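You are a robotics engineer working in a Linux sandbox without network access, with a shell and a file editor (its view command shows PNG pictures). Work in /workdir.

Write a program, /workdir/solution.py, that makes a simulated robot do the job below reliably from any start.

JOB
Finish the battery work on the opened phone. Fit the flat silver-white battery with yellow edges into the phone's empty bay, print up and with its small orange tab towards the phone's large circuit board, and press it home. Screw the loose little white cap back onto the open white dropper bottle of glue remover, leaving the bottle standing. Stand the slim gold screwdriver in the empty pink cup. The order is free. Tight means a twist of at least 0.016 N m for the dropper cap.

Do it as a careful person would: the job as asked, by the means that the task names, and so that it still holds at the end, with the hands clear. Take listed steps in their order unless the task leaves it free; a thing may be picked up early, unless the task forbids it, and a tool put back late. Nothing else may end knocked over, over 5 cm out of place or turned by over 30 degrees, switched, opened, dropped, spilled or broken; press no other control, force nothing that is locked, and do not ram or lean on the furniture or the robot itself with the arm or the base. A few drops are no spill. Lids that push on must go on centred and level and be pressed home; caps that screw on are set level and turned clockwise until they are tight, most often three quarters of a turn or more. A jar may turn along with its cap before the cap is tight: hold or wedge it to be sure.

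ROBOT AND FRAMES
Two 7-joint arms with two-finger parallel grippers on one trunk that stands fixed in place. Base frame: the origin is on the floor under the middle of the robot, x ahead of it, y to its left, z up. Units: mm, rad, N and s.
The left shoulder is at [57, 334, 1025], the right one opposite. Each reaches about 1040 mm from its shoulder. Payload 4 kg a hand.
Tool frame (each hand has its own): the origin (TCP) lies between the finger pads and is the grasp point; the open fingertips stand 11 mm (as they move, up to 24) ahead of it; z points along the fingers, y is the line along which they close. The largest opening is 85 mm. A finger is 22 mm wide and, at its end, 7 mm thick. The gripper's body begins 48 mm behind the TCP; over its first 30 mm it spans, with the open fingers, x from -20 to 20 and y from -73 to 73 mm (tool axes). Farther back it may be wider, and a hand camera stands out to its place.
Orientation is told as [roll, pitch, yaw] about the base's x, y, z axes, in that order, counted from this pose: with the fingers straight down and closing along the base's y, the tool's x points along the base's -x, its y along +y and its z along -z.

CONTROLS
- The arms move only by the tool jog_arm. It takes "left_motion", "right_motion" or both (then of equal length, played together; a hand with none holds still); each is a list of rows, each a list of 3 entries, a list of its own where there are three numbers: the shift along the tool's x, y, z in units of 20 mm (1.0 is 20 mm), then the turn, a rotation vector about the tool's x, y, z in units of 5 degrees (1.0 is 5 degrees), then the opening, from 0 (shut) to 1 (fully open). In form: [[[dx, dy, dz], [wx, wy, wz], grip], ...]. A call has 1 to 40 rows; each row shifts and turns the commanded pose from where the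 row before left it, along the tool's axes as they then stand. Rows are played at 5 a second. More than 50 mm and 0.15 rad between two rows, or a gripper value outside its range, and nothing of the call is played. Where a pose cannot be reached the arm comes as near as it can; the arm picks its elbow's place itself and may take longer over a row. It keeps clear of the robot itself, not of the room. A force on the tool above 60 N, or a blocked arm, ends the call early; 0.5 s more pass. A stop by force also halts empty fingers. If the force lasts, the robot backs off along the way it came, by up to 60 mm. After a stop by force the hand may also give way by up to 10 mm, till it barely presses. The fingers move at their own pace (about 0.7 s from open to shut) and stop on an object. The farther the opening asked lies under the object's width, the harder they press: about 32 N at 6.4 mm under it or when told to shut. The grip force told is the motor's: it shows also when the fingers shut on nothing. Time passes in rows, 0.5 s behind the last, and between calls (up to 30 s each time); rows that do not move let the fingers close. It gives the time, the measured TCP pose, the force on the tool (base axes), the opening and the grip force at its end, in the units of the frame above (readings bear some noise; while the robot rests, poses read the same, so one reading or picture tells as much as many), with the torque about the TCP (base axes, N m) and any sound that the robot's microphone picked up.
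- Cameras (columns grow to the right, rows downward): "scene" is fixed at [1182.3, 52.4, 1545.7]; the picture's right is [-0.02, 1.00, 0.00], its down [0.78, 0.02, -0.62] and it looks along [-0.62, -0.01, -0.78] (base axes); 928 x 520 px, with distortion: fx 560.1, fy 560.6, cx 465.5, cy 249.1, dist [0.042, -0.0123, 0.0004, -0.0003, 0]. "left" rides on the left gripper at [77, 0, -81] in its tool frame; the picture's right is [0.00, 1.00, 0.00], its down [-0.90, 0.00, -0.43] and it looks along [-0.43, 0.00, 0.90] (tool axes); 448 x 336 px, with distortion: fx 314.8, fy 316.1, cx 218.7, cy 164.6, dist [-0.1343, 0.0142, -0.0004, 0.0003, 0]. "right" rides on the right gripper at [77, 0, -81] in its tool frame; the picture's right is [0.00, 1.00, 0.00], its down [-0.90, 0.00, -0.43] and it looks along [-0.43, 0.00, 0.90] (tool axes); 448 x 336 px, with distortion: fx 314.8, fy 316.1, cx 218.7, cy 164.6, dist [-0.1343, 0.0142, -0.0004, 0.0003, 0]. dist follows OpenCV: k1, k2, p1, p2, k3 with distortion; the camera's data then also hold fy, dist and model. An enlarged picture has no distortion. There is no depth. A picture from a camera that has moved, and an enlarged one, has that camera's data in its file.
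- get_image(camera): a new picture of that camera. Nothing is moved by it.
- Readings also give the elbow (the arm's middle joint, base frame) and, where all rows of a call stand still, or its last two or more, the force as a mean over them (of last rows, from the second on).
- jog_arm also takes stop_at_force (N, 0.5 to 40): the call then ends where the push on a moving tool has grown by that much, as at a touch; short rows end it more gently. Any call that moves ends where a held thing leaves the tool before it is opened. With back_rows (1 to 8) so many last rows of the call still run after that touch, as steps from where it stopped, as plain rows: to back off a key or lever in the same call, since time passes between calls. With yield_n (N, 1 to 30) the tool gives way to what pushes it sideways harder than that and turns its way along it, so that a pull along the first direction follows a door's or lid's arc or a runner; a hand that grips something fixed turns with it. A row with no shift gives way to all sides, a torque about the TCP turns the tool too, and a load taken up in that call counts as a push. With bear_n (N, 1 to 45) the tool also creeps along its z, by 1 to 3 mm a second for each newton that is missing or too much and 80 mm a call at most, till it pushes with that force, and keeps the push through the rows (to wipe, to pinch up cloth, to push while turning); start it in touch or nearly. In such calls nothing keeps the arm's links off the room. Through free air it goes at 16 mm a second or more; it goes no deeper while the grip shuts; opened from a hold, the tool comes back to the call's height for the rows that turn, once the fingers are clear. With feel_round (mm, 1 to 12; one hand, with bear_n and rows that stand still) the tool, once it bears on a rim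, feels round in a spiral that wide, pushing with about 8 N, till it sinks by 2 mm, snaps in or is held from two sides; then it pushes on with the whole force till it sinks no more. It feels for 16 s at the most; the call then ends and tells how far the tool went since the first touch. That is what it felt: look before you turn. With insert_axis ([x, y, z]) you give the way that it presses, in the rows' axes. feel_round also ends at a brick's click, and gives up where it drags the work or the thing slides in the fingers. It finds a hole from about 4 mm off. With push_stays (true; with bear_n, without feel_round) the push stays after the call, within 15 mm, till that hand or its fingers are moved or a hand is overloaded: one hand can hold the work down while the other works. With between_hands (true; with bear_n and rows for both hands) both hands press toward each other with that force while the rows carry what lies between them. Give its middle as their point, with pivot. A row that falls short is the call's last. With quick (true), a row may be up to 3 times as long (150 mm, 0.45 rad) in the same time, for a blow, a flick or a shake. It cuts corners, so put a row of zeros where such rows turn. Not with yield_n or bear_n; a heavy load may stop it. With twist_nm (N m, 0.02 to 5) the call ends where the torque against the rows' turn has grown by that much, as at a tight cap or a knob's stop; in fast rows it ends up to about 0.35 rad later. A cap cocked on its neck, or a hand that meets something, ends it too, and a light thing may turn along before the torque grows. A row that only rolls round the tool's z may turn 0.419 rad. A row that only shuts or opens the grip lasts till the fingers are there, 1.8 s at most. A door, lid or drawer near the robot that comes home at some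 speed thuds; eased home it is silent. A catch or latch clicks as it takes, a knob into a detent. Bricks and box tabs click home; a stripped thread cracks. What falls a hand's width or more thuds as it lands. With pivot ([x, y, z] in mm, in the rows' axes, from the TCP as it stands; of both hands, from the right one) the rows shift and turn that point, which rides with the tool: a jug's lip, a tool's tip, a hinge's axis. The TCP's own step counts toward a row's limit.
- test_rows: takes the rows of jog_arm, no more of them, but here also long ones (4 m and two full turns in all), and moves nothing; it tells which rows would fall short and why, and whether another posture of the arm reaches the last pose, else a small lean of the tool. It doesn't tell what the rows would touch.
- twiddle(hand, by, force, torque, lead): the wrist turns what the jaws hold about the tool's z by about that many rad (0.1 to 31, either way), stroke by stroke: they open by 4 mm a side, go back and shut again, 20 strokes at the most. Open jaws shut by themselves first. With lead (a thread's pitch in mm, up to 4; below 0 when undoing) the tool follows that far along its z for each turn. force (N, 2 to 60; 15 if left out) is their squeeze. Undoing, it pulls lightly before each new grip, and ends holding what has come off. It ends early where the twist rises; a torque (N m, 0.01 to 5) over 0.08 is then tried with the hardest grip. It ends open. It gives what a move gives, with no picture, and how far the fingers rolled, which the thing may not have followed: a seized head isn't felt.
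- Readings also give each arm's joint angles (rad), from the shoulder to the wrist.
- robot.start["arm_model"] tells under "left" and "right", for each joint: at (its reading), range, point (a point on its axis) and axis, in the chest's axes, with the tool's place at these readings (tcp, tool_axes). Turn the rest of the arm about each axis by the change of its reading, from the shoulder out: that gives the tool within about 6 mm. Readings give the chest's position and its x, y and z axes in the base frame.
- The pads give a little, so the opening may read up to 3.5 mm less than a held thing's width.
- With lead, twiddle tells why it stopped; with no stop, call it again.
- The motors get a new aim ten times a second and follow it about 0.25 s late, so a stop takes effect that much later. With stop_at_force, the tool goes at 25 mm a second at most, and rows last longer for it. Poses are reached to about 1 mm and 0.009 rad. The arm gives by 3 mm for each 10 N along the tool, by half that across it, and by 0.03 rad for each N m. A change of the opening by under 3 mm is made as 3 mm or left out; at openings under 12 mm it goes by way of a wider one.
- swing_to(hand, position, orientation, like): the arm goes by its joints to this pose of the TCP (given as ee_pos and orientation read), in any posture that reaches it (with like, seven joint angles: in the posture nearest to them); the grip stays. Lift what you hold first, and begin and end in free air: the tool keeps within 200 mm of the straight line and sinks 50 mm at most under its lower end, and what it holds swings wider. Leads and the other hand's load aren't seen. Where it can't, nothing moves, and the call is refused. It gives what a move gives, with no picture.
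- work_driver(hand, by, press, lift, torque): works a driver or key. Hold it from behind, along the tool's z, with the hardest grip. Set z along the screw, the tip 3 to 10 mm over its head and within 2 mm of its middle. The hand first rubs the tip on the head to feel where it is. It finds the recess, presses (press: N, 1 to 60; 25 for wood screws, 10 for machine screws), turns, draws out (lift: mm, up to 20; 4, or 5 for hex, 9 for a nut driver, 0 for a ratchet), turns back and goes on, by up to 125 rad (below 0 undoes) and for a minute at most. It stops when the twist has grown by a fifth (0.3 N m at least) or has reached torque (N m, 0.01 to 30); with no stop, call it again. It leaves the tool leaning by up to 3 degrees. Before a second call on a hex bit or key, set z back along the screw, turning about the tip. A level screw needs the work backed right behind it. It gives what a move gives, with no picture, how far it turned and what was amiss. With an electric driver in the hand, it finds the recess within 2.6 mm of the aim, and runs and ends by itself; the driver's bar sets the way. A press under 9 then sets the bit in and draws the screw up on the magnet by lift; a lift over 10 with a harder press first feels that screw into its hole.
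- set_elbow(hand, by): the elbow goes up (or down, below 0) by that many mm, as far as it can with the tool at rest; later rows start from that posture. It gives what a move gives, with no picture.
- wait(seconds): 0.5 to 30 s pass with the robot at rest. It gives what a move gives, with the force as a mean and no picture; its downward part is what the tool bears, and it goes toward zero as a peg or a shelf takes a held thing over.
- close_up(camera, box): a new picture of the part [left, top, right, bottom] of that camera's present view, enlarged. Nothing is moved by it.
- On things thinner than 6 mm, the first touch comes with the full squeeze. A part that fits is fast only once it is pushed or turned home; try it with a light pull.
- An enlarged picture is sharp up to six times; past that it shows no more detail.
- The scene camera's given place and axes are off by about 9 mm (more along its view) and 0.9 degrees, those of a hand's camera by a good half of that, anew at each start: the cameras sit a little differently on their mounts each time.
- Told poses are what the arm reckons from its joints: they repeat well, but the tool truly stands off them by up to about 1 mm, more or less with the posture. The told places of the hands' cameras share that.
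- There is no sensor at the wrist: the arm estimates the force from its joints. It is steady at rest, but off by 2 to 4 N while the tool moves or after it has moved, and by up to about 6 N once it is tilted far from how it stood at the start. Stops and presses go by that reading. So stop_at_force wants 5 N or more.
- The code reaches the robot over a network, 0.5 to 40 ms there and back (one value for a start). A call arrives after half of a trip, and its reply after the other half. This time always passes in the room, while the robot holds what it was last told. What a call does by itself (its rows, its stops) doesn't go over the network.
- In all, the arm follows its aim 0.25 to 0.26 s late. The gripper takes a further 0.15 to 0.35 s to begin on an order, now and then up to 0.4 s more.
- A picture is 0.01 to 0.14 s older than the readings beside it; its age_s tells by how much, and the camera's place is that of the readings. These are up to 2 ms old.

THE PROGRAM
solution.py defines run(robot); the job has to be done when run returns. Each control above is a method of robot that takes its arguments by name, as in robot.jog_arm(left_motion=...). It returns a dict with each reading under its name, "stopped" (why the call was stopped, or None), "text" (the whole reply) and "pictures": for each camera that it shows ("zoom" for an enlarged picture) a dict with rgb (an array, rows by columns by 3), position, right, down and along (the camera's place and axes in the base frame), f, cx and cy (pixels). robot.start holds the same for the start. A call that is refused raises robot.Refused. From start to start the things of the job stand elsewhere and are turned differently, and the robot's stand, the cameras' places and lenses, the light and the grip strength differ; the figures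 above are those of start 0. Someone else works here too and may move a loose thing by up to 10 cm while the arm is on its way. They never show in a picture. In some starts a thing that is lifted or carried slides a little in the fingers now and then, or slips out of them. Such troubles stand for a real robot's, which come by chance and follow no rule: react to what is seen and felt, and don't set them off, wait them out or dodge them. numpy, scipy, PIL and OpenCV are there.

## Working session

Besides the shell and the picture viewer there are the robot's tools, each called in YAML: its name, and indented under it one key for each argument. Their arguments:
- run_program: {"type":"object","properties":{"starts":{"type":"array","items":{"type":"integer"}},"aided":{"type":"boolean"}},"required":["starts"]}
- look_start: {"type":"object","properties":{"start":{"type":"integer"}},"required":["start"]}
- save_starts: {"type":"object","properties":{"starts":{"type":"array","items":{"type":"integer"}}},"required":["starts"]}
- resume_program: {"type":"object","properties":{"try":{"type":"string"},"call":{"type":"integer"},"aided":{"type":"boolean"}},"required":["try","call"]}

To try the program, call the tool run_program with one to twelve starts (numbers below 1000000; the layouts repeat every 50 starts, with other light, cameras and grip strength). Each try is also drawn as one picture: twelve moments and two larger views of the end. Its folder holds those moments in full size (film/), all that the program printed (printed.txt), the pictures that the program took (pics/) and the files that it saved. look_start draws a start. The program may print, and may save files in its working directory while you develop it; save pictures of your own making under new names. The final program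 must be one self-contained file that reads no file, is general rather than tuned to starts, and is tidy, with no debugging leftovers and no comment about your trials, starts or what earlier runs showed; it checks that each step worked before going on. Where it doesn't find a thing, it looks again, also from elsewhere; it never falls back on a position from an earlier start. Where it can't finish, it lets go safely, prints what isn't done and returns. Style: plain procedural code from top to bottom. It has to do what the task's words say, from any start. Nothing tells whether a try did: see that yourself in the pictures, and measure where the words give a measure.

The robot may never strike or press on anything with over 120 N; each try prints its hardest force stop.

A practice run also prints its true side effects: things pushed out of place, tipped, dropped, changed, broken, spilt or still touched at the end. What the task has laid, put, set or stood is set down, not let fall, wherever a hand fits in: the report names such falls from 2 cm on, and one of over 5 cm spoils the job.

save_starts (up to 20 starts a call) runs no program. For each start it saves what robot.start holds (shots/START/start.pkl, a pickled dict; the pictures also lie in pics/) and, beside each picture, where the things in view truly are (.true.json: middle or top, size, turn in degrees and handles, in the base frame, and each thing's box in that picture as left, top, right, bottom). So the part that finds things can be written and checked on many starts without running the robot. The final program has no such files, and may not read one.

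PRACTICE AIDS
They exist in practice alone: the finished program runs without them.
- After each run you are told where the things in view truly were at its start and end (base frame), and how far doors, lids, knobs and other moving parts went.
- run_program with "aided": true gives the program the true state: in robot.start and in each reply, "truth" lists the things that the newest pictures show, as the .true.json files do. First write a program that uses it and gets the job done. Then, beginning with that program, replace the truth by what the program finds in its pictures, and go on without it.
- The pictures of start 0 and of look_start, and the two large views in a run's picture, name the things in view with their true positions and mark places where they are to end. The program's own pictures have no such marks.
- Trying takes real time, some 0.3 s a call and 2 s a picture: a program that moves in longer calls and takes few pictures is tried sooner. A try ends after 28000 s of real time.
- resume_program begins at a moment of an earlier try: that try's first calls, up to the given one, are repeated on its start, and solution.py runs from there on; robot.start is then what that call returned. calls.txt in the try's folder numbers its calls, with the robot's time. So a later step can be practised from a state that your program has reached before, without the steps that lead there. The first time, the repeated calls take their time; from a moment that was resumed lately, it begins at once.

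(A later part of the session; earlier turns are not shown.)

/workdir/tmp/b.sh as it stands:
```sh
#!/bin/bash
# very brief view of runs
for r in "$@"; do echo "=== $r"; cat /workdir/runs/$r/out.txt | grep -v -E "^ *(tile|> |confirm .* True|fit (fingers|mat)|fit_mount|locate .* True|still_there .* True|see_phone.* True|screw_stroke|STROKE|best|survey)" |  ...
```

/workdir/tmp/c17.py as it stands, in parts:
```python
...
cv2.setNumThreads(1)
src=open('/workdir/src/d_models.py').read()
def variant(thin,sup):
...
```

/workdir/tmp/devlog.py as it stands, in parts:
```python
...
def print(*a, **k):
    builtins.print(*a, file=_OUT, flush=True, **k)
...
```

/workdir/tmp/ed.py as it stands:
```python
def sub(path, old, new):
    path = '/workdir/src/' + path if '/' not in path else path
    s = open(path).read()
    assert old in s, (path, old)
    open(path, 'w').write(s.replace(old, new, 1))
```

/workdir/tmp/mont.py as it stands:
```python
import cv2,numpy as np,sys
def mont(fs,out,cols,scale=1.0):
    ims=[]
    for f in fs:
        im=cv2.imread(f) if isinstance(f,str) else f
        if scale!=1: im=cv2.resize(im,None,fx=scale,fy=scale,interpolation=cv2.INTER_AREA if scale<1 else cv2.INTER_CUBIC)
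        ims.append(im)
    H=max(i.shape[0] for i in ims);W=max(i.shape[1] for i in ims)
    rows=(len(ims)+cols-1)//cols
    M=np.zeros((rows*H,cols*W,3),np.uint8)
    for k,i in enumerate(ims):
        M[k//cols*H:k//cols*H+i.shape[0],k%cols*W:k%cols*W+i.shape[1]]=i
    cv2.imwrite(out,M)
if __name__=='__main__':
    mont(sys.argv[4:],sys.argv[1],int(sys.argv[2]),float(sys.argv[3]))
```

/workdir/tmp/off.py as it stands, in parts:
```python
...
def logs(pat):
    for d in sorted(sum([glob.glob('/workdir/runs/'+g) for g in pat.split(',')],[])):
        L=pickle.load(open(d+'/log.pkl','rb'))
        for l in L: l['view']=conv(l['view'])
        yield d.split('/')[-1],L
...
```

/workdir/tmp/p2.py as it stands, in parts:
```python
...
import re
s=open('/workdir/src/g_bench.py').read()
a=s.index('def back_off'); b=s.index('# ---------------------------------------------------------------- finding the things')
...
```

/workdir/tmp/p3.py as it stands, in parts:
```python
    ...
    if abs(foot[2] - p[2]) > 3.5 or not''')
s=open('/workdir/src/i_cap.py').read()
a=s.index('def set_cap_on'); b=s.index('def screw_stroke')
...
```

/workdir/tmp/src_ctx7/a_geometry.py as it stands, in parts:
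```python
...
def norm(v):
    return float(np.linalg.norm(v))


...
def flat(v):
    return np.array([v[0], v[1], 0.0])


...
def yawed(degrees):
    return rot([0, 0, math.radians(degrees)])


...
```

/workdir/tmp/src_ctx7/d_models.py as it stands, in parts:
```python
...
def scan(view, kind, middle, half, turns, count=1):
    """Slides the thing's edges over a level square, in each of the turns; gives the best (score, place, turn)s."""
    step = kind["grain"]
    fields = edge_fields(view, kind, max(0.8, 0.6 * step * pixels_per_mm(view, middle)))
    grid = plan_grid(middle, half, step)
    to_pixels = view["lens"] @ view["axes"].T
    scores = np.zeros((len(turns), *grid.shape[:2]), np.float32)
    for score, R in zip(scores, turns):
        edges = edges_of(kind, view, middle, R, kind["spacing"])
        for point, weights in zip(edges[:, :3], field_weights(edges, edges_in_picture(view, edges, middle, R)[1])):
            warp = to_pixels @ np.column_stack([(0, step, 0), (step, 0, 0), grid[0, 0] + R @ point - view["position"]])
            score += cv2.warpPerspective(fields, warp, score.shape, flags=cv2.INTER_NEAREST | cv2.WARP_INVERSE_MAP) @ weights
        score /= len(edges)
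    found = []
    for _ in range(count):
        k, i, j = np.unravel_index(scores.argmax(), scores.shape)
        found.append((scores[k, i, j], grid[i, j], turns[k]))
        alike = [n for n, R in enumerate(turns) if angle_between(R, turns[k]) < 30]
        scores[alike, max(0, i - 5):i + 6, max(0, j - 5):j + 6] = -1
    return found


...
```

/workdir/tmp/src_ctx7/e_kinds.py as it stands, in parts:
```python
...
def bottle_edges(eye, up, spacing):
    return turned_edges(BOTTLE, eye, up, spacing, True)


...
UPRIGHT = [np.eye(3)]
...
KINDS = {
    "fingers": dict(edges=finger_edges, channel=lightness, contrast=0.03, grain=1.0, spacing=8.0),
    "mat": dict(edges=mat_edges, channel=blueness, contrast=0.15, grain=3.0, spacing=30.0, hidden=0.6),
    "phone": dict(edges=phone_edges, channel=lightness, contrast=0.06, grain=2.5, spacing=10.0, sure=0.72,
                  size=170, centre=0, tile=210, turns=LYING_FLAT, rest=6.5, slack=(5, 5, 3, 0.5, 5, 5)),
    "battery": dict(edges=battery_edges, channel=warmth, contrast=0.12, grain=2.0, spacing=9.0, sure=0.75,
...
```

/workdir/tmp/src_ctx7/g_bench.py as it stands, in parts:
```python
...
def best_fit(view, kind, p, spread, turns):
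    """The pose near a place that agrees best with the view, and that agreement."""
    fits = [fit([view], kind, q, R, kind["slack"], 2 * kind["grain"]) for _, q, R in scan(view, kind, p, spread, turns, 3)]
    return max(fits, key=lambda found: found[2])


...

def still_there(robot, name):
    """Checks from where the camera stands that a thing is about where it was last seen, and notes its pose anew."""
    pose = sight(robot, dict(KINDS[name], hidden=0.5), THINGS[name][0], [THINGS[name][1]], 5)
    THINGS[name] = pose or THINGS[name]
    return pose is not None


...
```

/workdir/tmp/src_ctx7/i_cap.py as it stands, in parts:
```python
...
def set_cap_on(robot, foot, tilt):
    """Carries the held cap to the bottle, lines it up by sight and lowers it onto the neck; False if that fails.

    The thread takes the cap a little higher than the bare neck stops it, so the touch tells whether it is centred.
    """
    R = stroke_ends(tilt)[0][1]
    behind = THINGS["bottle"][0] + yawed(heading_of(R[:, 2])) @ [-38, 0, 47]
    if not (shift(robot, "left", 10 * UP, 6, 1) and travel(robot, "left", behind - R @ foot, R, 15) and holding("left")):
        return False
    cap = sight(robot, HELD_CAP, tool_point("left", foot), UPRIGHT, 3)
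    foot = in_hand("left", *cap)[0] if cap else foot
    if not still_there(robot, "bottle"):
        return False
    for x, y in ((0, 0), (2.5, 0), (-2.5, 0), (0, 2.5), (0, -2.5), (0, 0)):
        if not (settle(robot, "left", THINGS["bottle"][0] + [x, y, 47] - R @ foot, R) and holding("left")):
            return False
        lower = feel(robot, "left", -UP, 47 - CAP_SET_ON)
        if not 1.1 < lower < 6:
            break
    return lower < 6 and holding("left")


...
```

View /workdir/tmp/v1.png

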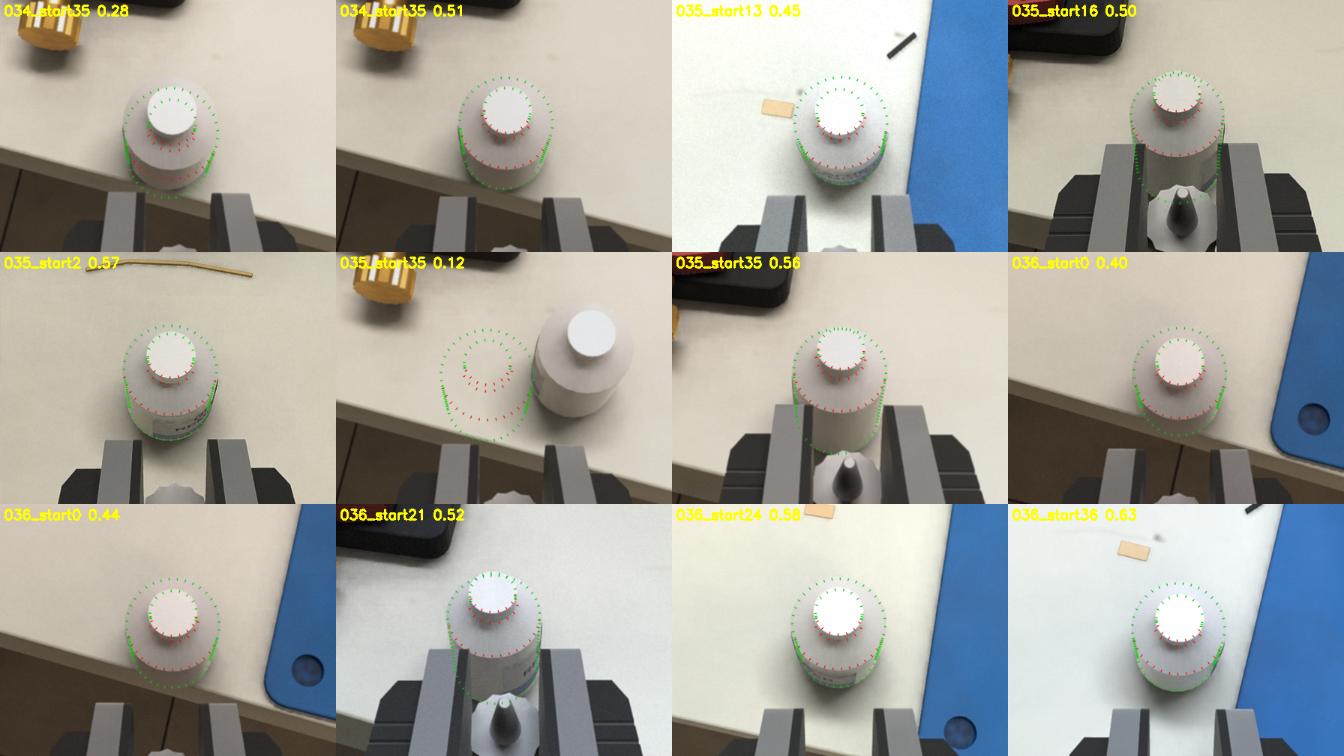

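```bash
cd /workdir && cat > tmp/v2.py <<'EOF'
exec(open('/workdir/tmp/off.py').read())
def neck_edges(eye, up, spacing):
    e = bottle_edges(eye, up, spacing); return e[e[:,2] > 27]
def neck2(eye, up, spacing):
    e = bottle_edges(eye, up, spacing); return e[(e[:,2] > 30)|(e[:,9]>0)]
rng=np.random.default_rng(0)
K={'now':dict(KINDS['bottle'],hidden=0.5),'sp2':dict(KINDS['bottle'],hidden=0.5,spacing=2,grain=0.8),'neck':dict(KINDS['bottle'],hidden=0.5,edges=neck_edges,spacing=2,grain=0.8),'neck2':dict(KINDS['bottle'],hidden=0.5,edges=neck2,spacing=2,grain=0.8)}
for name,L in logs('022_*,025_*,029_*,034_*,035_*,036_*'):
    for l in L:
        if l['tag'].endswith('still_there:bottle'):
            p0=l['things']['bottle'][0]; s='%-12s'%name
            for k,kind in K.items():
                rs=[best_fit(l['view'],kind,p0+flat(rng.uniform(-2,2,3)),5,UPRIGHT) for _ in range(4)]
                ns=[best_fit(l['view'],kind,p0+yawed(a)@[d,0,0],5,UPRIGHT)[2] for a,d in ((0,12),(90,12),(180,12),(270,12),(45,20),(-45,20))]
                s+=' | %s %.2f e%.1f n%.2f'%(k,min(r[2] for r in rs),max(norm(flat(r[0]-p0)) for r in rs),max(ns))
            print(s,flush=True)
EOF
python tmp/v2.py
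```

```text
025_start1   | now 0.57 e0.4 n0.13 | sp2 0.57 e0.4 n0.14 | neck 0.40 e0.5 n0.10 | neck2 0.46 e0.5 n0.18
025_start3   | now 0.54 e0.9 n0.16 | sp2 0.55 e0.9 n0.16 | neck 0.39 e0.9 n0.13 | neck2 0.45 e0.9 n0.23
025_start4   | now 0.56 e0.3 n0.11 | sp2 0.57 e0.3 n0.11 | neck 0.48 e0.2 n0.10 | neck2 0.62 e0.2 n0.18
025_start6   | now 0.56 e0.3 n0.20 | sp2 0.56 e0.4 n0.20 | neck 0.42 e0.4 n0.10 | neck2 0.52 e0.3 n0.14
034_start1   | now 0.67 e0.5 n0.13 | sp2 0.67 e0.5 n0.15 | neck 0.52 e0.5 n0.08 | neck2 0.60 e0.5 n0.12
034_start26  | now 0.58 e0.1 n0.15 | sp2 0.58 e0.1 n0.14 | neck 0.47 e0.2 n0.11 | neck2 0.60 e0.1 n0.09
034_start35  | now 0.28 e2.7 n0.16 | sp2 0.50 e0.4 n0.15 | neck 0.53 e0.3 n0.19 | neck2 0.68 e0.3 n0.23
034_start35  | now 0.28 e3.3 n0.14 | sp2 0.51 e0.3 n0.14 | neck 0.55 e0.4 n0.18 | neck2 0.71 e0.4 n0.23
034_start9   | now 0.61 e0.1 n0.15 | sp2 0.61 e0.1 n0.17 | neck 0.52 e0.1 n0.16 | neck2 0.57 e0.1 n0.15
035_start13  | now 0.46 e0.8 n0.21 | sp2 0.47 e0.9 n0.20 | neck 0.42 e0.9 n0.13 | neck2 0.58 e0.9 n0.18
035_start16  | now 0.50 e0.5 n0.18 | sp2 0.51 e0.5 n0.17 | neck 0.63 e0.5 n0.16 | neck2 0.70 e0.5 n0.22
035_start2   | now 0.56 e0.9 n0.12 | sp2 0.56 e0.9 n0.11 | neck 0.49 e0.9 n0.13 | neck2 0.63 e1.0 n0.11
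035_start35  | now 0.14 e8.1 n0.60 | sp2 0.11 e8.0 n0.60 | neck 0.09 e7.4 n0.58 | neck2 0.11 e7.1 n0.75
035_start35  | now 0.55 e0.3 n0.26 | sp2 0.54 e0.3 n0.26 | neck 0.59 e0.3 n0.14 | neck2 0.67 e0.4 n0.18
036_start0   | now 0.41 e0.6 n0.21 | sp2 0.41 e0.6 n0.20 | neck 0.53 e0.5 n0.14 | neck2 0.65 e0.5 n0.19
036_start0   | now 0.45 e0.5 n0.18 | sp2 0.45 e0.5 n0.20 | neck 0.56 e0.3 n0.13 | neck2 0.68 e0.3 n0.19
036_start21  | now 0.52 e2.8 n0.17 | sp2 0.51 e2.8 n0.16 | neck 0.59 e2.8 n0.13 | neck2 0.67 e2.8 n0.22
036_start24  | now 0.36 e2.2 n0.21 | sp2 0.59 e0.3 n0.19 | neck 0.54 e0.4 n0.14 | neck2 0.65 e0.4 n0.20
036_start36  | now 0.63 e0.6 n0.22 | sp2 0.63 e0.6 n0.21 | neck 0.51 e0.7 n0.14 | neck2 0.65 e0.8 n0.17
```

```bash
cd /workdir && cat tmp/ed.py && python - <<'EOF'
exec(open('tmp/ed.py').read())
sub('src/d_models.py','''    found = []
    for _ in range(count):''','''    found, apart = [], min(5, len(grid) // 8)
    for _ in range(count):''')
sub('src/d_models.py','''scores[alike, max(0, i - 5):i + 6, max(0, j - 5):j + 6] = -1''','''scores[alike, max(0, i - apart):i + apart + 1, max(0, j - apart):j + apart + 1] = -1''')
EOF
sed -i "s/,'neck':dict([^)]*)//; s/for _ in range(4)\]/for _ in range(8)]/" tmp/v2.py; python tmp/v2.py
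```

```text
def sub(path, old, new):
    path = '/workdir/src/' + path if '/' not in path else path
    s = open(path).read()
    assert old in s, (path, old)
    open(path, 'w').write(s.replace(old, new, 1))
025_start1   | now 0.57 e0.4 n0.13 | sp2 0.57 e0.4 n0.14 | neck2 0.46 e0.5 n0.14
025_start3   | now 0.54 e0.9 n0.16 | sp2 0.55 e0.9 n0.16 | neck2 0.45 e0.9 n0.23
025_start4   | now 0.56 e0.3 n0.12 | sp2 0.57 e0.3 n0.12 | neck2 0.62 e0.2 n0.18
025_start6   | now 0.56 e0.5 n0.20 | sp2 0.56 e0.5 n0.20 | neck2 0.52 e0.6 n0.13
034_start1   | now 0.67 e0.5 n0.15 | sp2 0.67 e0.5 n0.15 | neck2 0.60 e0.5 n0.12
034_start26  | now 0.58 e0.1 n0.15 | sp2 0.58 e0.1 n0.14 | neck2 0.60 e0.1 n0.10
034_start35  | now 0.51 e0.4 n0.16 | sp2 0.50 e0.4 n0.16 | neck2 0.68 e0.3 n0.23
034_start35  | now 0.51 e0.4 n0.17 | sp2 0.51 e0.4 n0.14 | neck2 0.71 e0.4 n0.23
034_start9   | now 0.61 e0.1 n0.19 | sp2 0.61 e0.1 n0.17 | neck2 0.57 e0.1 n0.15
035_start13  | now 0.46 e1.6 n0.21 | sp2 0.47 e0.9 n0.20 | neck2 0.58 e1.4 n0.18
035_start16  | now 0.50 e0.5 n0.19 | sp2 0.51 e0.5 n0.19 | neck2 0.70 e0.5 n0.22
035_start2   | now 0.57 e0.9 n0.12 | sp2 0.56 e0.9 n0.13 | neck2 0.63 e1.0 n0.11
035_start35  | now 0.12 e9.0 n0.60 | sp2 0.09 e7.3 n0.60 | neck2 0.07 e7.4 n0.75
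035_start35  | now 0.55 e0.3 n0.26 | sp2 0.54 e0.3 n0.26 | neck2 0.67 e0.4 n0.17
036_start0   | now 0.41 e0.6 n0.21 | sp2 0.41 e0.6 n0.20 | neck2 0.65 e0.5 n0.19
036_start0   | now 0.45 e0.5 n0.20 | sp2 0.45 e0.5 n0.20 | neck2 0.68 e0.3 n0.19
036_start21  | now 0.52 e2.8 n0.17 | sp2 0.51 e2.8 n0.17 | neck2 0.67 e2.8 n0.22
036_start24  | now 0.58 e0.3 n0.19 | sp2 0.59 e0.3 n0.18 | neck2 0.65 e0.4 n0.20
036_start36  | now 0.63 e0.6 n0.22 | sp2 0.63 e0.6 n0.21 | neck2 0.65 e0.8 n0.17
```

```bash
cd /workdir && python - <<'EOF'
exec(open('tmp/ed.py').read())
sub('src/g_bench.py','def still_there(robot, name):','def still_there(robot, name, **changes):')
sub('src/g_bench.py','dict(KINDS[name], hidden=0.5)','dict(KINDS[name], hidden=0.5, **changes)')
sub('src/i_cap.py','still_there(robot, "bottle")','still_there(robot, "bottle", sure=0.33)')
EOF
tmp/mk.sh; cat > tmp/s.sh <<'EOF'
#!/bin/bash
# one-glance summary of runs
for d in /workdir/runs/$1_*; do r=$(basename $d); echo "== $r $(grep END $d/out.txt)"; /workdir/tmp/b.sh $r | grep -E "False|FAILED|STOPPED|Trace|Error|not |HEARD [^s]" | grep -v -E "confirm" | cut -c1-100; echo "   confirms failed: $(grep -E 'confirm .* False' $d/out.txt | awk '{print $2}' | uniq -c | tr -s ' \n' ' ') heights: $(grep 'cap_height' $d/out.txt | awk '{print $3}' | tr '\n' ' ') snap: $(grep -c 'HEARD snap' $d/out.txt) $(tail -7 $d/out.txt | grep -E 'phone|battery' | tr -s ' \n' ' ')"; done
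EOF
chmod +x tmp/s.sh
```

```text
(no output)
```

run_program:
  starts: [5,7,3,8,10,11,12,14]
  aided: true

```text
start 5: the program ran to its end; ended at 463 s after 289 calls; force stops 0; side effects: none; picture: runs/039_start5/film.png
truly, at the start (base frame, mm): opened phone middle [851.0, 13.0, 772.0], turned -99.0 degrees; glue remover bottle middle [894.0, 240.0, 779.0], turned -173.0 degrees; precision screwdriver middle [775.0, -103.0, 767.0], turned 0.0 degrees; cup top [825.0, -110.0, 767.0], turned -90.0 degrees; dropper cap middle [790.0, 250.0, 770.0], turned -90.0 degrees; near clamp screw middle [786.0, 343.0, 772.0], turned to -0.0 degrees (shut -3240.0, open 3240.0); phone battery middle [817.0, 135.0, 765.0], turned -90.0 degrees; tape scrap middle [819.0, 227.0, 760.0], turned -90.0 degrees; warm preset key middle [770.0, -274.0, 868.0], slid to -0.0 (shut 0.0, open 2.0); temperature up key middle [783.0, -245.0, 868.0], slid to -0.0 (shut 0.0, open 2.0); temperature down key middle [793.0, -223.0, 868.0], slid to -0.0 (shut 0.0, open 2.0); charging port board middle [782.0, 24.0, 768.0], turned -99.0 degrees; air flow dial middle [783.0, -232.0, 834.0], turned to 120.0 degrees (shut 0.0, open 240.0); near holder jaw middle [834.0, 349.0, 776.0], slid to 0.0 (shut -18.0, open 18.0); station power switch middle [768.0, -273.0, 829.0], turned to 12.0 degrees (shut -12.0, open 12.0); hot air handpiece middle [780.0, -339.0, 854.0], turned -108.0 degrees
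truly, at the end (base frame, mm): opened phone middle [851.0, 13.0, 772.0], turned -99.0 degrees; glue remover bottle middle [892.0, 239.0, 779.0], turned 7.0 degrees; precision screwdriver middle [835.0, -106.0, 813.0], turned 133.0 degrees; cup top [825.0, -110.0, 767.0], turned -90.0 degrees; hot air handpiece middle [780.0, -339.0, 854.0], turned -108.0 degrees; tape scrap middle [819.0, 227.0, 760.0], turned -90.0 degrees; near clamp screw middle [786.0, 343.0, 772.0], turned to -0.0 degrees (shut -3240.0, open 3240.0); station power switch middle [768.0, -273.0, 829.0], turned to 12.0 degrees (shut -12.0, open 12.0); charging port board middle [782.0, 24.0, 768.0], turned -99.0 degrees; dropper cap middle [892.0, 239.0, 809.0], turned 115.0 degrees; near holder jaw middle [834.0, 349.0, 776.0], slid to 0.0 (shut -18.0, open 18.0); air flow dial middle [783.0, -232.0, 834.0], turned to 120.0 degrees (shut 0.0, open 240.0); phone battery middle [844.0, 14.0, 773.0], turned -99.0 degrees; foam scrap middle [897.0, 198.0, 761.0], turned -90.0 degrees; hot air station middle [838.0, -301.0, 843.0], turned -114.0 degrees; repair mat middle [852.0, 26.0, 761.0], turned -88.0 degrees
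truly, parts that move: near clamp screw turns from -3240 (shut) to 3240 (open) degrees: -0 at the start, -0 to -0 on the way, -0 at the end; warm preset key slides from 0 (shut) to 2 (open) mm: -0 at the start, -0 to -0 on the way, -0 at the end; temperature up key slides from 0 (shut) to 2 (open) mm: -0 at the start, -0 to -0 on the way, -0 at the end; temperature down key slides from 0 (shut) to 2 (open) mm: -0 at the start, -0 to -0 on the way, -0 at the end; air flow dial turns from 0 (shut) to 240 (open) degrees: 120 at the start, 120 to 120 on the way, 120 at the end; near holder jaw slides from -18 (shut) to 18 (open) mm: 0 at the start, 0 to 0 on the way, 0 at the end; station power switch turns from -12 (shut) to 12 (open) degrees: 12 at the start, 12 to 12 on the way, 12 at the end; far holder jaw slides from -18 (shut) to 18 (open) mm: 0 at the start, 0 to 0 on the way, 0 at the end

start 7: the program ran to its end; ended at 611 s after 396 calls; force stops 0; side effects: none; picture: runs/039_start7/film.png
truly, at the start (base frame, mm): opened phone middle [901.0, -37.0, 772.0], turned -99.0 degrees; glue remover bottle middle [912.0, 230.0, 779.0], turned 74.0 degrees; precision screwdriver middle [825.0, -153.0, 767.0], turned 0.0 degrees; cup top [875.0, -160.0, 767.0], turned -90.0 degrees; near clamp screw middle [836.0, 293.0, 772.0], turned to -0.0 degrees (shut -3240.0, open 3240.0); dropper cap middle [840.0, 200.0, 770.0], turned -90.0 degrees; near holder jaw middle [884.0, 299.0, 776.0], slid to 0.0 (shut -18.0, open 18.0); phone battery middle [867.0, 85.0, 765.0], turned -90.0 degrees
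truly, at the end (base frame, mm): opened phone middle [904.0, -39.0, 772.0], turned -98.0 degrees; glue remover bottle middle [909.0, 228.0, 779.0], turned -74.0 degrees; precision screwdriver middle [886.0, -156.0, 813.0], turned -43.0 degrees; cup top [876.0, -161.0, 767.0], turned -90.0 degrees; warm preset key middle [820.0, -324.0, 868.0], slid to -0.0 (shut 0.0, open 2.0); hot air handpiece middle [830.0, -389.0, 854.0], turned -108.0 degrees; near clamp screw middle [836.0, 293.0, 772.0], turned to -0.0 degrees (shut -3240.0, open 3240.0); temperature up key middle [833.0, -295.0, 868.0], slid to -0.0 (shut 0.0, open 2.0); station power switch middle [818.0, -323.0, 829.0], turned to 12.0 degrees (shut -12.0, open 12.0); dropper cap middle [909.0, 228.0, 809.0], turned 150.0 degrees; air flow dial middle [833.0, -282.0, 834.0], turned to 120.0 degrees (shut 0.0, open 240.0); near holder jaw middle [884.0, 299.0, 776.0], slid to 0.0 (shut -18.0, open 18.0); charging port board middle [835.0, -29.0, 768.0], turned -98.0 degrees; ribbon cable middle [825.0, 440.0, 761.0], turned 0.0 degrees; board holder middle [918.0, 315.0, 770.0], turned -83.0 degrees; hot air station middle [888.0, -351.0, 843.0], turned -114.0 degrees
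truly, parts that move: near clamp screw turns from -3240 (shut) to 3240 (open) degrees: -0 at the start, -0 to -0 on the way, -0 at the end; near holder jaw slides from -18 (shut) to 18 (open) mm: 0 at the start, 0 to 0 on the way, 0 at the end; air flow dial turns from 0 (shut) to 240 (open) degrees: 120 at the start, 120 to 120 on the way, 120 at the end; far holder jaw slides from -18 (shut) to 18 (open) mm: 0 at the start, 0 to 0 on the way, 0 at the end; temperature down key slides from 0 (shut) to 2 (open) mm: -0 at the start, -0 to -0 on the way, -0 at the end; temperature up key slides from 0 (shut) to 2 (open) mm: -0 at the start, -0 to -0 on the way, -0 at the end; far clamp screw turns from -3240 (shut) to 3240 (open) degrees: 0 at the start, 0 to 0 on the way, 0 at the end; rack drawer slides from 0 (shut) to 60 (open) mm: 0 at the start, 0 to 0 on the way, 0 at the end

start 3: the program ran to its end; ended at 460 s after 283 calls; force stops 0; side effects: none; picture: runs/039_start3/film.png
truly, at the start (base frame, mm): opened phone middle [901.0, -87.0, 772.0], turned -99.0 degrees; glue remover bottle middle [909.0, 174.0, 779.0], turned 43.0 degrees; precision screwdriver middle [825.0, -203.0, 767.0], turned 0.0 degrees; cup top [875.0, -210.0, 767.0], turned -90.0 degrees; warm preset key middle [820.0, -374.0, 868.0], slid to -0.0 (shut 0.0, open 2.0); temperature up key middle [833.0, -345.0, 868.0], slid to -0.0 (shut 0.0, open 2.0); temperature down key middle [843.0, -323.0, 868.0], slid to -0.0 (shut 0.0, open 2.0); air flow dial middle [833.0, -332.0, 834.0], turned to 120.0 degrees (shut 0.0, open 240.0); station power switch middle [818.0, -373.0, 829.0], turned to 12.0 degrees (shut -12.0, open 12.0); hot air handpiece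 middle [830.0, -439.0, 854.0], turned -108.0 degrees
truly, at the end (base frame, mm): opened phone middle [898.0, -88.0, 772.0], turned -99.0 degrees; glue remover bottle middle [907.0, 173.0, 779.0], turned -104.0 degrees; precision screwdriver middle [886.0, -208.0, 813.0], turned 112.0 degrees; cup top [875.0, -210.0, 767.0], turned -90.0 degrees; warm preset key middle [820.0, -374.0, 868.0], slid to -0.0 (shut 0.0, open 2.0); near clamp screw middle [836.0, 243.0, 772.0], turned to -0.0 degrees (shut -3240.0, open 3240.0); hot air handpiece middle [830.0, -439.0, 854.0], turned -108.0 degrees; temperature up key middle [833.0, -345.0, 868.0], slid to -0.0 (shut 0.0, open 2.0); station power switch middle [818.0, -373.0, 829.0], turned to 12.0 degrees (shut -12.0, open 12.0); temperature down key middle [843.0, -323.0, 868.0], slid to -0.0 (shut 0.0, open 2.0); air flow dial middle [833.0, -332.0, 834.0], turned to 120.0 degrees (shut 0.0, open 240.0); near holder jaw middle [884.0, 249.0, 776.0], slid to 0.0 (shut -18.0, open 18.0); dropper cap middle [907.0, 173.0, 809.0], turned 152.0 degrees; tape scrap middle [869.0, 127.0, 760.0], turned -90.0 degrees; ribbon cable middle [825.0, 390.0, 761.0], turned 0.0 degrees; board holder middle [918.0, 265.0, 770.0], turned -83.0 degrees
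truly, parts that move: warm preset key slides from 0 (shut) to 2 (open) mm: -0 at the start, -0 to -0 on the way, -0 at the end; temperature up key slides from 0 (shut) to 2 (open) mm: -0 at the start, -0 to -0 on the way, -0 at the end; temperature down key slides from 0 (shut) to 2 (open) mm: -0 at the start, -0 to -0 on the way, -0 at the end; air flow dial turns from 0 (shut) to 240 (open) degrees: 120 at the start, 120 to 120 on the way, 120 at the end; station power switch turns from -12 (shut) to 12 (open) degrees: 12 at the start, 12 to 12 on the way, 12 at the end; near clamp screw turns from -3240 (shut) to 3240 (open) degrees: -0 at the start, -0 to -0 on the way, -0 at the end; near holder jaw slides from -18 (shut) to 18 (open) mm: 0 at the start, 0 to 0 on the way, 0 at the end; far holder jaw slides from -18 (shut) to 18 (open) mm: 0 at the start, 0 to 0 on the way, 0 at the end

start 8: the program ran to its end; ended at 463 s after 278 calls; force stops 0; side effects: none; picture: runs/039_start8/film.png
truly, at the start (base frame, mm): opened phone middle [851.0, 13.0, 772.0], turned -99.0 degrees; glue remover bottle middle [852.0, 223.0, 779.0], turned -36.0 degrees; precision screwdriver middle [775.0, -103.0, 767.0], turned 0.0 degrees; cup top [858.0, -104.0, 767.0], turned 32.0 degrees; near clamp screw middle [786.0, 343.0, 772.0], turned to -0.0 degrees (shut -3240.0, open 3240.0); dropper cap middle [790.0, 250.0, 770.0], turned -90.0 degrees; tape scrap middle [819.0, 227.0, 760.0], turned -90.0 degrees; near holder jaw middle [834.0, 349.0, 776.0], slid to 0.0 (shut -18.0, open 18.0); ribbon cable middle [775.0, 490.0, 761.0], turned 0.0 degrees; phone battery middle [817.0, 135.0, 765.0], turned -90.0 degrees; board holder middle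 [868.0, 365.0, 770.0], turned -83.0 degrees; board cover middle [820.0, 490.0, 761.0], turned -90.0 degrees; warm preset key middle [770.0, -274.0, 868.0], slid to -0.0 (shut 0.0, open 2.0); temperature up key middle [783.0, -245.0, 868.0], slid to -0.0 (shut 0.0, open 2.0); charging port board middle [782.0, 24.0, 768.0], turned -99.0 degrees; far holder jaw middle [903.0, 358.0, 776.0], slid to 0.0 (shut -18.0, open 18.0)
truly, at the end (base frame, mm): opened phone middle [849.0, 14.0, 772.0], turned -99.0 degrees; glue remover bottle middle [851.0, 222.0, 779.0], turned 178.0 degrees; precision screwdriver middle [868.0, -100.0, 813.0], turned 128.0 degrees; cup top [858.0, -104.0, 767.0], turned 32.0 degrees; hot air handpiece middle [780.0, -339.0, 854.0], turned -108.0 degrees; warm preset key middle [770.0, -274.0, 868.0], slid to -0.0 (shut 0.0, open 2.0); dropper cap middle [851.0, 222.0, 809.0], turned 148.0 degrees; tape scrap middle [819.0, 227.0, 760.0], turned -90.0 degrees; temperature up key middle [783.0, -245.0, 868.0], slid to -0.0 (shut 0.0, open 2.0); station power switch middle [768.0, -273.0, 829.0], turned to 12.0 degrees (shut -12.0, open 12.0); charging port board middle [781.0, 25.0, 768.0], turned -99.0 degrees; temperature down key middle [793.0, -223.0, 868.0], slid to -0.0 (shut 0.0, open 2.0); near holder jaw middle [834.0, 349.0, 776.0], slid to 0.0 (shut -18.0, open 18.0); air flow dial middle [783.0, -232.0, 834.0], turned to 120.0 degrees (shut 0.0, open 240.0); phone battery middle [842.0, 15.0, 773.0], turned -97.0 degrees; foam scrap middle [897.0, 198.0, 761.0], turned -90.0 degrees
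truly, parts that move: near clamp screw turns from -3240 (shut) to 3240 (open) degrees: -0 at the start, -0 to -0 on the way, -0 at the end; near holder jaw slides from -18 (shut) to 18 (open) mm: 0 at the start, 0 to 0 on the way, 0 at the end; warm preset key slides from 0 (shut) to 2 (open) mm: -0 at the start, -0 to -0 on the way, -0 at the end; temperature up key slides from 0 (shut) to 2 (open) mm: -0 at the start, -0 to -0 on the way, -0 at the end; far holder jaw slides from -18 (shut) to 18 (open) mm: 0 at the start, 0 to 0 on the way, 0 at the end; station power switch turns from -12 (shut) to 12 (open) degrees: 12 at the start, 12 to 12 on the way, 12 at the end; temperature down key slides from 0 (shut) to 2 (open) mm: -0 at the start, -0 to -0 on the way, -0 at the end; air flow dial turns from 0 (shut) to 240 (open) degrees: 120 at the start, 120 to 120 on the way, 120 at the end

start 10: the program ran to its end; ended at 515 s after 319 calls; force stops 0; side effects: none; picture: runs/039_start10/film.png
truly, at the start (base frame, mm): opened phone middle [851.0, -87.0, 772.0], turned -99.0 degrees; glue remover bottle middle [890.0, 164.0, 779.0], turned -164.0 degrees; precision screwdriver middle [775.0, -203.0, 767.0], turned 0.0 degrees; cup top [825.0, -210.0, 767.0], turned -90.0 degrees; air flow dial middle [783.0, -332.0, 834.0], turned to 120.0 degrees (shut 0.0, open 240.0); hot air handpiece middle [780.0, -439.0, 854.0], turned -108.0 degrees; charging port board middle [782.0, -76.0, 768.0], turned -99.0 degrees; pen cup middle [825.0, -210.0, 793.0], turned -90.0 degrees; glue wad middle [831.0, -244.0, 763.0], turned -91.0 degrees; volume key middle [858.0, -150.0, 764.0], turned -90.0 degrees; rubber scrap middle [856.0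, -246.0, 761.0], turned -90.0 degrees; hot air station middle [838.0, -401.0, 843.0], turned -114.0 degrees; earthing lead middle [744.0, -400.0, 701.0]; repair mat middle [851.0, -74.0, 761.0], turned -88.0 degrees; phone battery middle [817.0, 35.0, 765.0], turned -90.0 degrees; dropper cap middle [790.0, 150.0, 770.0], turned -90.0 degrees
truly, at the end (base frame, mm): opened phone middle [852.0, -88.0, 772.0], turned -100.0 degrees; glue remover bottle middle [886.0, 167.0, 779.0], turned 44.0 degrees; precision screwdriver middle [835.0, -209.0, 813.0], turned 109.0 degrees; cup top [825.0, -210.0, 767.0], turned -90.0 degrees; warm preset key middle [770.0, -374.0, 868.0], slid to -0.0 (shut 0.0, open 2.0); near clamp screw middle [786.0, 243.0, 772.0], turned to -0.0 degrees (shut -3240.0, open 3240.0); hot air handpiece middle [780.0, -439.0, 854.0], turned -108.0 degrees; temperature up key middle [783.0, -345.0, 868.0], slid to -0.0 (shut 0.0, open 2.0); temperature down key middle [793.0, -323.0, 868.0], slid to -0.0 (shut 0.0, open 2.0); station power switch middle [768.0, -373.0, 829.0], turned to 12.0 degrees (shut -12.0, open 12.0); air flow dial middle [783.0, -332.0, 834.0], turned to 120.0 degrees (shut 0.0, open 240.0); near holder jaw middle [834.0, 249.0, 776.0], slid to 0.0 (shut -18.0, open 18.0); tape scrap middle [819.0, 127.0, 760.0], turned -90.0 degrees; dropper cap middle [886.0, 167.0, 809.0], turned 145.0 degrees; ribbon cable middle [775.0, 390.0, 761.0], turned 0.0 degrees; board holder middle [868.0, 265.0, 770.0], turned -83.0 degrees
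truly, parts that move: air flow dial turns from 0 (shut) to 240 (open) degrees: 120 at the start, 120 to 120 on the way, 120 at the end; near clamp screw turns from -3240 (shut) to 3240 (open) degrees: -0 at the start, -0 to -0 on the way, -0 at the end; near holder jaw slides from -18 (shut) to 18 (open) mm: 0 at the start, 0 to 0 on the way, 0 at the end; far holder jaw slides from -18 (shut) to 18 (open) mm: 0 at the start, 0 to 0 on the way, 0 at the end; temperature down key slides from 0 (shut) to 2 (open) mm: -0 at the start, -0 to -0 on the way, -0 at the end; temperature up key slides from 0 (shut) to 2 (open) mm: -0 at the start, -0 to -0 on the way, -0 at the end; far clamp screw turns from -3240 (shut) to 3240 (open) degrees: 0 at the start, 0 to 0 on the way, 0 at the end; station power switch turns from -12 (shut) to 12 (open) degrees: 12 at the start, 12 to 12 on the way, 12 at the end

start 11: the program ran to its end; ended at 506 s after 313 calls; force stops 0; side effects: none; picture: runs/039_start11/film.png
truly, at the start (base frame, mm): opened phone middle [851.0, 13.0, 772.0], turned -99.0 degrees; glue remover bottle middle [845.0, 280.0, 779.0], turned -139.0 degrees; precision screwdriver middle [775.0, -103.0, 767.0], turned 0.0 degrees; cup top [825.0, -110.0, 767.0], turned -90.0 degrees; warm preset key middle [770.0, -274.0, 868.0], slid to -0.0 (shut 0.0, open 2.0); temperature up key middle [783.0, -245.0, 868.0], slid to -0.0 (shut 0.0, open 2.0); temperature down key middle [793.0, -223.0, 868.0], slid to -0.0 (shut 0.0, open 2.0); station power switch middle [768.0, -273.0, 829.0], turned to 12.0 degrees (shut -12.0, open 12.0); hot air handpiece middle [780.0, -339.0, 854.0], turned -108.0 degrees; air flow dial middle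 [783.0, -232.0, 834.0], turned to 120.0 degrees (shut 0.0, open 240.0); dropper cap middle [790.0, 250.0, 770.0], turned -90.0 degrees; near clamp screw middle [786.0, 343.0, 772.0], turned to -0.0 degrees (shut -3240.0, open 3240.0); tape scrap middle [819.0, 227.0, 760.0], turned -90.0 degrees; near holder jaw middle [834.0, 349.0, 776.0], slid to 0.0 (shut -18.0, open 18.0); phone battery middle [817.0, 135.0, 765.0], turned -90.0 degrees; hot air station middle [838.0, -301.0, 843.0], turned -114.0 degrees
truly, at the end (base frame, mm): opened phone middle [849.0, 14.0, 772.0], turned -98.0 degrees; glue remover bottle middle [846.0, 279.0, 779.0], turned 74.0 degrees; precision screwdriver middle [836.0, -108.0, 813.0], turned -136.0 degrees; cup top [825.0, -110.0, 767.0], turned -90.0 degrees; hot air handpiece middle [780.0, -339.0, 854.0], turned -108.0 degrees; warm preset key middle [770.0, -274.0, 868.0], slid to -0.0 (shut 0.0, open 2.0); dropper cap middle [846.0, 279.0, 809.0], turned 150.0 degrees; tape scrap middle [819.0, 227.0, 760.0], turned -90.0 degrees; near clamp screw middle [786.0, 343.0, 772.0], turned to -0.0 degrees (shut -3240.0, open 3240.0); temperature up key middle [783.0, -245.0, 868.0], slid to -0.0 (shut 0.0, open 2.0); station power switch middle [768.0, -273.0, 829.0], turned to 12.0 degrees (shut -12.0, open 12.0); charging port board middle [781.0, 24.0, 768.0], turned -98.0 degrees; temperature down key middle [793.0, -223.0, 868.0], slid to -0.0 (shut 0.0, open 2.0); near holder jaw middle [834.0, 349.0, 776.0], slid to 0.0 (shut -18.0, open 18.0); air flow dial middle [783.0, -232.0, 834.0], turned to 120.0 degrees (shut 0.0, open 240.0); phone battery middle [843.0, 15.0, 773.0], turned -98.0 degrees
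truly, parts that move: warm preset key slides from 0 (shut) to 2 (open) mm: -0 at the start, -0 to -0 on the way, -0 at the end; temperature up key slides from 0 (shut) to 2 (open) mm: -0 at the start, -0 to -0 on the way, -0 at the end; temperature down key slides from 0 (shut) to 2 (open) mm: -0 at the start, -0 to -0 on the way, -0 at the end; station power switch turns from -12 (shut) to 12 (open) degrees: 12 at the start, 12 to 12 on the way, 12 at the end; air flow dial turns from 0 (shut) to 240 (open) degrees: 120 at the start, 120 to 120 on the way, 120 at the end; near clamp screw turns from -3240 (shut) to 3240 (open) degrees: -0 at the start, -0 to -0 on the way, -0 at the end; near holder jaw slides from -18 (shut) to 18 (open) mm: 0 at the start, 0 to 0 on the way, 0 at the end; far holder jaw slides from -18 (shut) to 18 (open) mm: 0 at the start, 0 to 0 on the way, 0 at the end

start 12: the program ran to its end; ended at 493 s after 303 calls; force stops 0; side effects: none; picture: runs/039_start12/film.png
truly, at the start (base frame, mm): opened phone middle [851.0, 13.0, 772.0], turned -99.0 degrees; glue remover bottle middle [864.0, 275.0, 779.0], turned -116.0 degrees; precision screwdriver middle [775.0, -103.0, 767.0], turned 0.0 degrees; cup top [825.0, -110.0, 767.0], turned -90.0 degrees; warm preset key middle [770.0, -274.0, 868.0], slid to -0.0 (shut 0.0, open 2.0); temperature up key middle [783.0, -244.0, 868.0], slid to -0.0 (shut 0.0, open 2.0); temperature down key middle [793.0, -223.0, 868.0], slid to -0.0 (shut 0.0, open 2.0); station power switch middle [768.0, -273.0, 829.0], turned to 12.0 degrees (shut -12.0, open 12.0); air flow dial middle [784.0, -232.0, 834.0], turned to 120.0 degrees (shut 0.0, open 240.0); hot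 air handpiece middle [780.0, -338.0, 854.0], turned -108.0 degrees; pen cup middle [825.0, -110.0, 793.0], turned -90.0 degrees; hot air station middle [838.0, -301.0, 843.0], turned -114.0 degrees; earthing lead middle [744.0, -300.0, 701.0]; glue wad middle [831.0, -143.0, 763.0], turned -91.0 degrees; charging port board middle [782.0, 24.0, 768.0], turned -99.0 degrees; near clamp screw middle [786.0, 343.0, 772.0], turned to -0.0 degrees (shut -3240.0, open 3240.0)
truly, at the end (base frame, mm): opened phone middle [854.0, 10.0, 772.0], turned -99.0 degrees; glue remover bottle middle [864.0, 277.0, 779.0], turned 97.0 degrees; precision screwdriver middle [836.0, -108.0, 813.0], turned 148.0 degrees; cup top [826.0, -110.0, 767.0], turned -90.0 degrees; hot air handpiece middle [780.0, -338.0, 854.0], turned -108.0 degrees; tape scrap middle [819.0, 227.0, 760.0], turned -90.0 degrees; near clamp screw middle [786.0, 343.0, 772.0], turned to -0.0 degrees (shut -3240.0, open 3240.0); station power switch middle [768.0, -273.0, 829.0], turned to 12.0 degrees (shut -12.0, open 12.0); dropper cap middle [864.0, 277.0, 809.0], turned 150.0 degrees; charging port board middle [786.0, 21.0, 768.0], turned -99.0 degrees; near holder jaw middle [834.0, 350.0, 776.0], slid to 0.0 (shut -18.0, open 18.0); foam scrap middle [897.0, 198.0, 761.0], turned -90.0 degrees; phone battery middle [848.0, 11.0, 773.0], turned -100.0 degrees; hot air station middle [838.0, -301.0, 843.0], turned -114.0 degrees; repair mat middle [853.0, 26.0, 761.0], turned -88.0 degrees; board holder middle [867.0, 365.0, 770.0], turned -83.0 degrees
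truly, parts that move: warm preset key slides from 0 (shut) to 2 (open) mm: -0 at the start, -0 to -0 on the way, -0 at the end; temperature up key slides from 0 (shut) to 2 (open) mm: -0 at the start, -0 to -0 on the way, -0 at the end; temperature down key slides from 0 (shut) to 2 (open) mm: -0 at the start, -0 to -0 on the way, -0 at the end; station power switch turns from -12 (shut) to 12 (open) degrees: 12 at the start, 12 to 12 on the way, 12 at the end; air flow dial turns from 0 (shut) to 240 (open) degrees: 120 at the start, 120 to 120 on the way, 120 at the end; near clamp screw turns from -3240 (shut) to 3240 (open) degrees: -0 at the start, -0 to -0 on the way, -0 at the end; near holder jaw slides from -18 (shut) to 18 (open) mm: 0 at the start, 0 to 0 on the way, 0 at the end; far holder jaw slides from -18 (shut) to 18 (open) mm: 0 at the start, 0 to 0 on the way, 0 at the end

start 14: the program ran to its end; ended at 481 s after 288 calls; force stops 0; side effects: none; picture: runs/039_start14/film.png
truly, at the start (base frame, mm): opened phone middle [851.0, -37.0, 772.0], turned -99.0 degrees; glue remover bottle middle [885.0, 179.0, 779.0], turned 130.0 degrees; precision screwdriver middle [775.0, -153.0, 767.0], turned 0.0 degrees; cup top [862.0, -160.0, 767.0], turned 4.0 degrees; temperature up key middle [783.0, -295.0, 868.0], slid to -0.0 (shut 0.0, open 2.0); warm preset key middle [770.0, -324.0, 868.0], slid to -0.0 (shut 0.0, open 2.0); air flow dial middle [783.0, -282.0, 834.0], turned to 120.0 degrees (shut 0.0, open 240.0); station power switch middle [768.0, -323.0, 829.0], turned to 12.0 degrees (shut -12.0, open 12.0); hot air handpiece middle [780.0, -389.0, 854.0], turned -108.0 degrees; charging port board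 middle [782.0, -26.0, 768.0], turned -99.0 degrees; near clamp screw middle [786.0, 293.0, 772.0], turned to -0.0 degrees (shut -3240.0, open 3240.0); dropper cap middle [790.0, 200.0, 770.0], turned -90.0 degrees; glue wad middle [831.0, -194.0, 763.0], turned -91.0 degrees; pen cup middle [862.0, -160.0, 793.0], turned 4.0 degrees; hot air station middle [838.0, -351.0, 843.0], turned -114.0 degrees; rubber scrap middle [856.0, -196.0, 761.0], turned -90.0 degrees
truly, at the end (base frame, mm): opened phone middle [849.0, -34.0, 772.0], turned -97.0 degrees; glue remover bottle middle [882.0, 180.0, 779.0], turned -18.0 degrees; precision screwdriver middle [872.0, -157.0, 813.0], turned 125.0 degrees; cup top [862.0, -160.0, 767.0], turned 4.0 degrees; warm preset key middle [770.0, -324.0, 868.0], slid to -0.0 (shut 0.0, open 2.0); hot air handpiece middle [780.0, -389.0, 854.0], turned -108.0 degrees; near clamp screw middle [786.0, 293.0, 772.0], turned to -0.0 degrees (shut -3240.0, open 3240.0); temperature up key middle [783.0, -295.0, 868.0], slid to -0.0 (shut 0.0, open 2.0); station power switch middle [768.0, -323.0, 829.0], turned to 12.0 degrees (shut -12.0, open 12.0); near holder jaw middle [834.0, 299.0, 776.0], slid to 0.0 (shut -18.0, open 18.0); air flow dial middle [783.0, -282.0, 834.0], turned to 120.0 degrees (shut 0.0, open 240.0); dropper cap middle [882.0, 180.0, 809.0], turned 146.0 degrees; charging port board middle [780.0, -25.0, 768.0], turned -97.0 degrees; hot air station middle [838.0, -351.0, 843.0], turned -114.0 degrees; board holder middle [868.0, 315.0, 770.0], turned -83.0 degrees; ribbon cable middle [775.0, 440.0, 761.0], turned 0.0 degrees
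truly, parts that move: temperature up key slides from 0 (shut) to 2 (open) mm: -0 at the start, -0 to -0 on the way, -0 at the end; warm preset key slides from 0 (shut) to 2 (open) mm: -0 at the start, -0 to -0 on the way, -0 at the end; air flow dial turns from 0 (shut) to 240 (open) degrees: 120 at the start, 120 to 120 on the way, 120 at the end; station power switch turns from -12 (shut) to 12 (open) degrees: 12 at the start, 12 to 12 on the way, 12 at the end; near clamp screw turns from -3240 (shut) to 3240 (open) degrees: -0 at the start, -0 to -0 on the way, -0 at the end; near holder jaw slides from -18 (shut) to 18 (open) mm: 0 at the start, 0 to 0 on the way, 0 at the end; far holder jaw slides from -18 (shut) to 18 (open) mm: 0 at the start, 0 to 0 on the way, 0 at the end; temperature down key slides from 0 (shut) to 2 (open) mm: -0 at the start, -0 to -0 on the way, -0 at the end
```

```bash
cd /workdir; tmp/s.sh 039
```

```text
== 039_start10 END 514.7 calls 319 pics 76 real 792
 STOPPED: stopped in row 11 (left hand): the held thing left the tool; the commanded pose is now the
 MOVE FAILED left ([833.96 -85.42 804.86] E[-179.9 -39.6 -9.1]) at ([830.7 -76. 805.5] E[180. -38.9 
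 travel left -> False t 126.1
 lay_battery -> False t 126.1
 STOPPED: stopped in row 5 (left hand): the held thing left the tool; the commanded pose is now the 
 MOVE FAILED left ([833.58 -85.25 801.96] E[-179.8 -40.4 -9. ]) at ([833.8 -85.5 802.6] E[179.8 -40.
 travel left -> False t 158.2
 lay_battery -> False t 158.2
   confirms failed:  1 phone 1 bottle  heights: 38.36 38.78  snap: 1  phone [852.0, -88.0, 772.0] -100.0 4 battery [846.0, -87.0, 773.0] -101.0 4 
== 039_start11 END 506.4 calls 313 pics 72 real 812
 STOPPED: stopped in row 4 (right hand): the held thing left the tool; the commanded pose is now the
 stand_driver -> False t 416.9
 driver_in_cup -> False t 433.4
   confirms failed:  heights: 38.62 38.54  snap: 1  phone [849.0, 14.0, 772.0] -98.0 4 battery [843.0, 15.0, 773.0] -98.0 4 
== 039_start12 END 492.7 calls 303 pics 73 real 795
 STOPPED: stopped in row 10 (left hand): the arm was blocked; the commanded pose is now the measured
   confirms failed:  heights: 38.43 38.50  snap: 1  phone [854.0, 10.0, 772.0] -99.0 4 battery [848.0, 11.0, 773.0] -100.0 4 
== 039_start14 END 480.9 calls 288 pics 69 real 750
 MOVE FAILED left ([819.54 -89.75 858.24] E[180. -60. -56.4]) at ([817. -94.5 860.1] E[180. -58.9 -5
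 travel left -> False t 50.1
   confirms failed:  1 bottle  heights: 38.36 38.32  snap: 1  phone [849.0, -34.0, 772.0] -97.0 3 battery [842.0, -33.0, 773.0] -96.0 3 
== 039_start3 END 459.8 calls 283 pics 69 real 730
   confirms failed:  1 battery  heights: 38.30 38.08  snap: 1  phone [898.0, -88.0, 772.0] -99.0 4 battery [891.0, -87.0, 773.0] -100.0 4 
== 039_start5 END 463.4 calls 289 pics 74 real 733
   confirms failed:  1 phone 1 bottle  heights: 38.53 38.49  snap: 1  phone [851.0, 13.0, 772.0] -99.0 4 battery [844.0, 14.0, 773.0] -99.0 4 
== 039_start7 END 611.4 calls 396 pics 86 real 979
 MOVE FAILED left ([832.92 -88.36 853.75] E[180. -60. -56.]) at ([829.7 -93.2 856.5] E[-179.9 -58.5 
 travel left -> False t 48.6
 STOPPED: stopped in row 12 (left hand): the held thing left the tool; the commanded pose is now the
 MOVE FAILED left ([883.89 -34.16 806.46] E[-180. -42.5 -9.2]) at ([883.8 -34.6 806.1] E[-179.5 -42.
 travel left -> False t 121.9
 lay_battery -> False t 121.9
 STOPPED: stopped in row 10 (left hand): the arm was blocked; the commanded pose is now the measured
 STOPPED: stopped in row 4 (right hand): the held thing left the tool; the commanded pose is now the
 stand_driver -> False t 530.4
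 driver_in_cup -> False t 543.9
   confirms failed:  heights: 38.44 38.45  snap: 1  phone [904.0, -39.0, 772.0] -98.0 4 battery [897.0, -38.0, 773.0] -97.0 4 
== 039_start8 END 463.2 calls 278 pics 64 real 735
   confirms failed:  heights: 38.36 38.42  snap: 1  phone [849.0, 14.0, 772.0] -99.0 4 battery [842.0, 15.0, 773.0] -97.0 4 
```

```bash
cd /workdir && for s in 12 7; do grep -B7 -A12 "arm was blocked" runs/039_start$s/out.txt | cut -c1-150 | grep -v -E "best|> locate|confirm"; echo; done; grep -l "arm was blocked" runs/*/out.txt | tr '\n' ' '
```

```text
  > press_battery  t 118.1 call 89
    still_there battery -> True t 119.9
    feel -0.4 True went [ 0.6 -0.5 -6.6] heel [837.8  15.3 776.6] F [0.3, -0.1, 0.6]
    TRUTH battery [845.0, 15.0, 775.0] -99.0 6 t 130.2
    TRUTH phone [853.0, 10.0, 772.0] -99.0 4 t 135.3
    TRUTH battery [849.0, 12.0, 775.0] -99.0 5 t 137.8
    STOPPED: stopped in row 10 (left hand): the arm was blocked; the commanded pose is now the measured one 140.9
  press_battery  -> None t 140.9
  locate battery -> True t 149.0
    seat_offset  -> (2.03 0.17) t 151.0
  see_phone  -> True t 151.0
  seat_offset  -> (1.26 0.11) t 151.0
  > slide_battery  t 151.0 call 107

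  > press_battery  t 178.7 call 129
    still_there battery -> True t 180.6
    feel 0.2 True went [ 1.1 -0.4 -7.2] heel [891.1 -35.2 777. ] F [3.1, 0.0, 0.8]
    TRUTH battery [898.0, -37.0, 774.0] -100.0 5 t 191.2
    TRUTH phone [903.0, -39.0, 772.0] -99.0 4 t 193.7
    TRUTH battery [900.0, -39.0, 774.0] -100.0 5 t 196.2
    STOPPED: stopped in row 10 (left hand): the arm was blocked; the commanded pose is now the measured one 199.3
  press_battery  -> None t 199.3
  locate battery -> True t 207.0
    seat_offset  -> (2.78 0.03) t 209.1
  see_phone  -> True t 209.1
  seat_offset  -> (2.42 0.09) t 209.1
  > slide_battery  t 209.1 call 147

runs/039_start12/out.txt runs/039_start7/out.txt 
```

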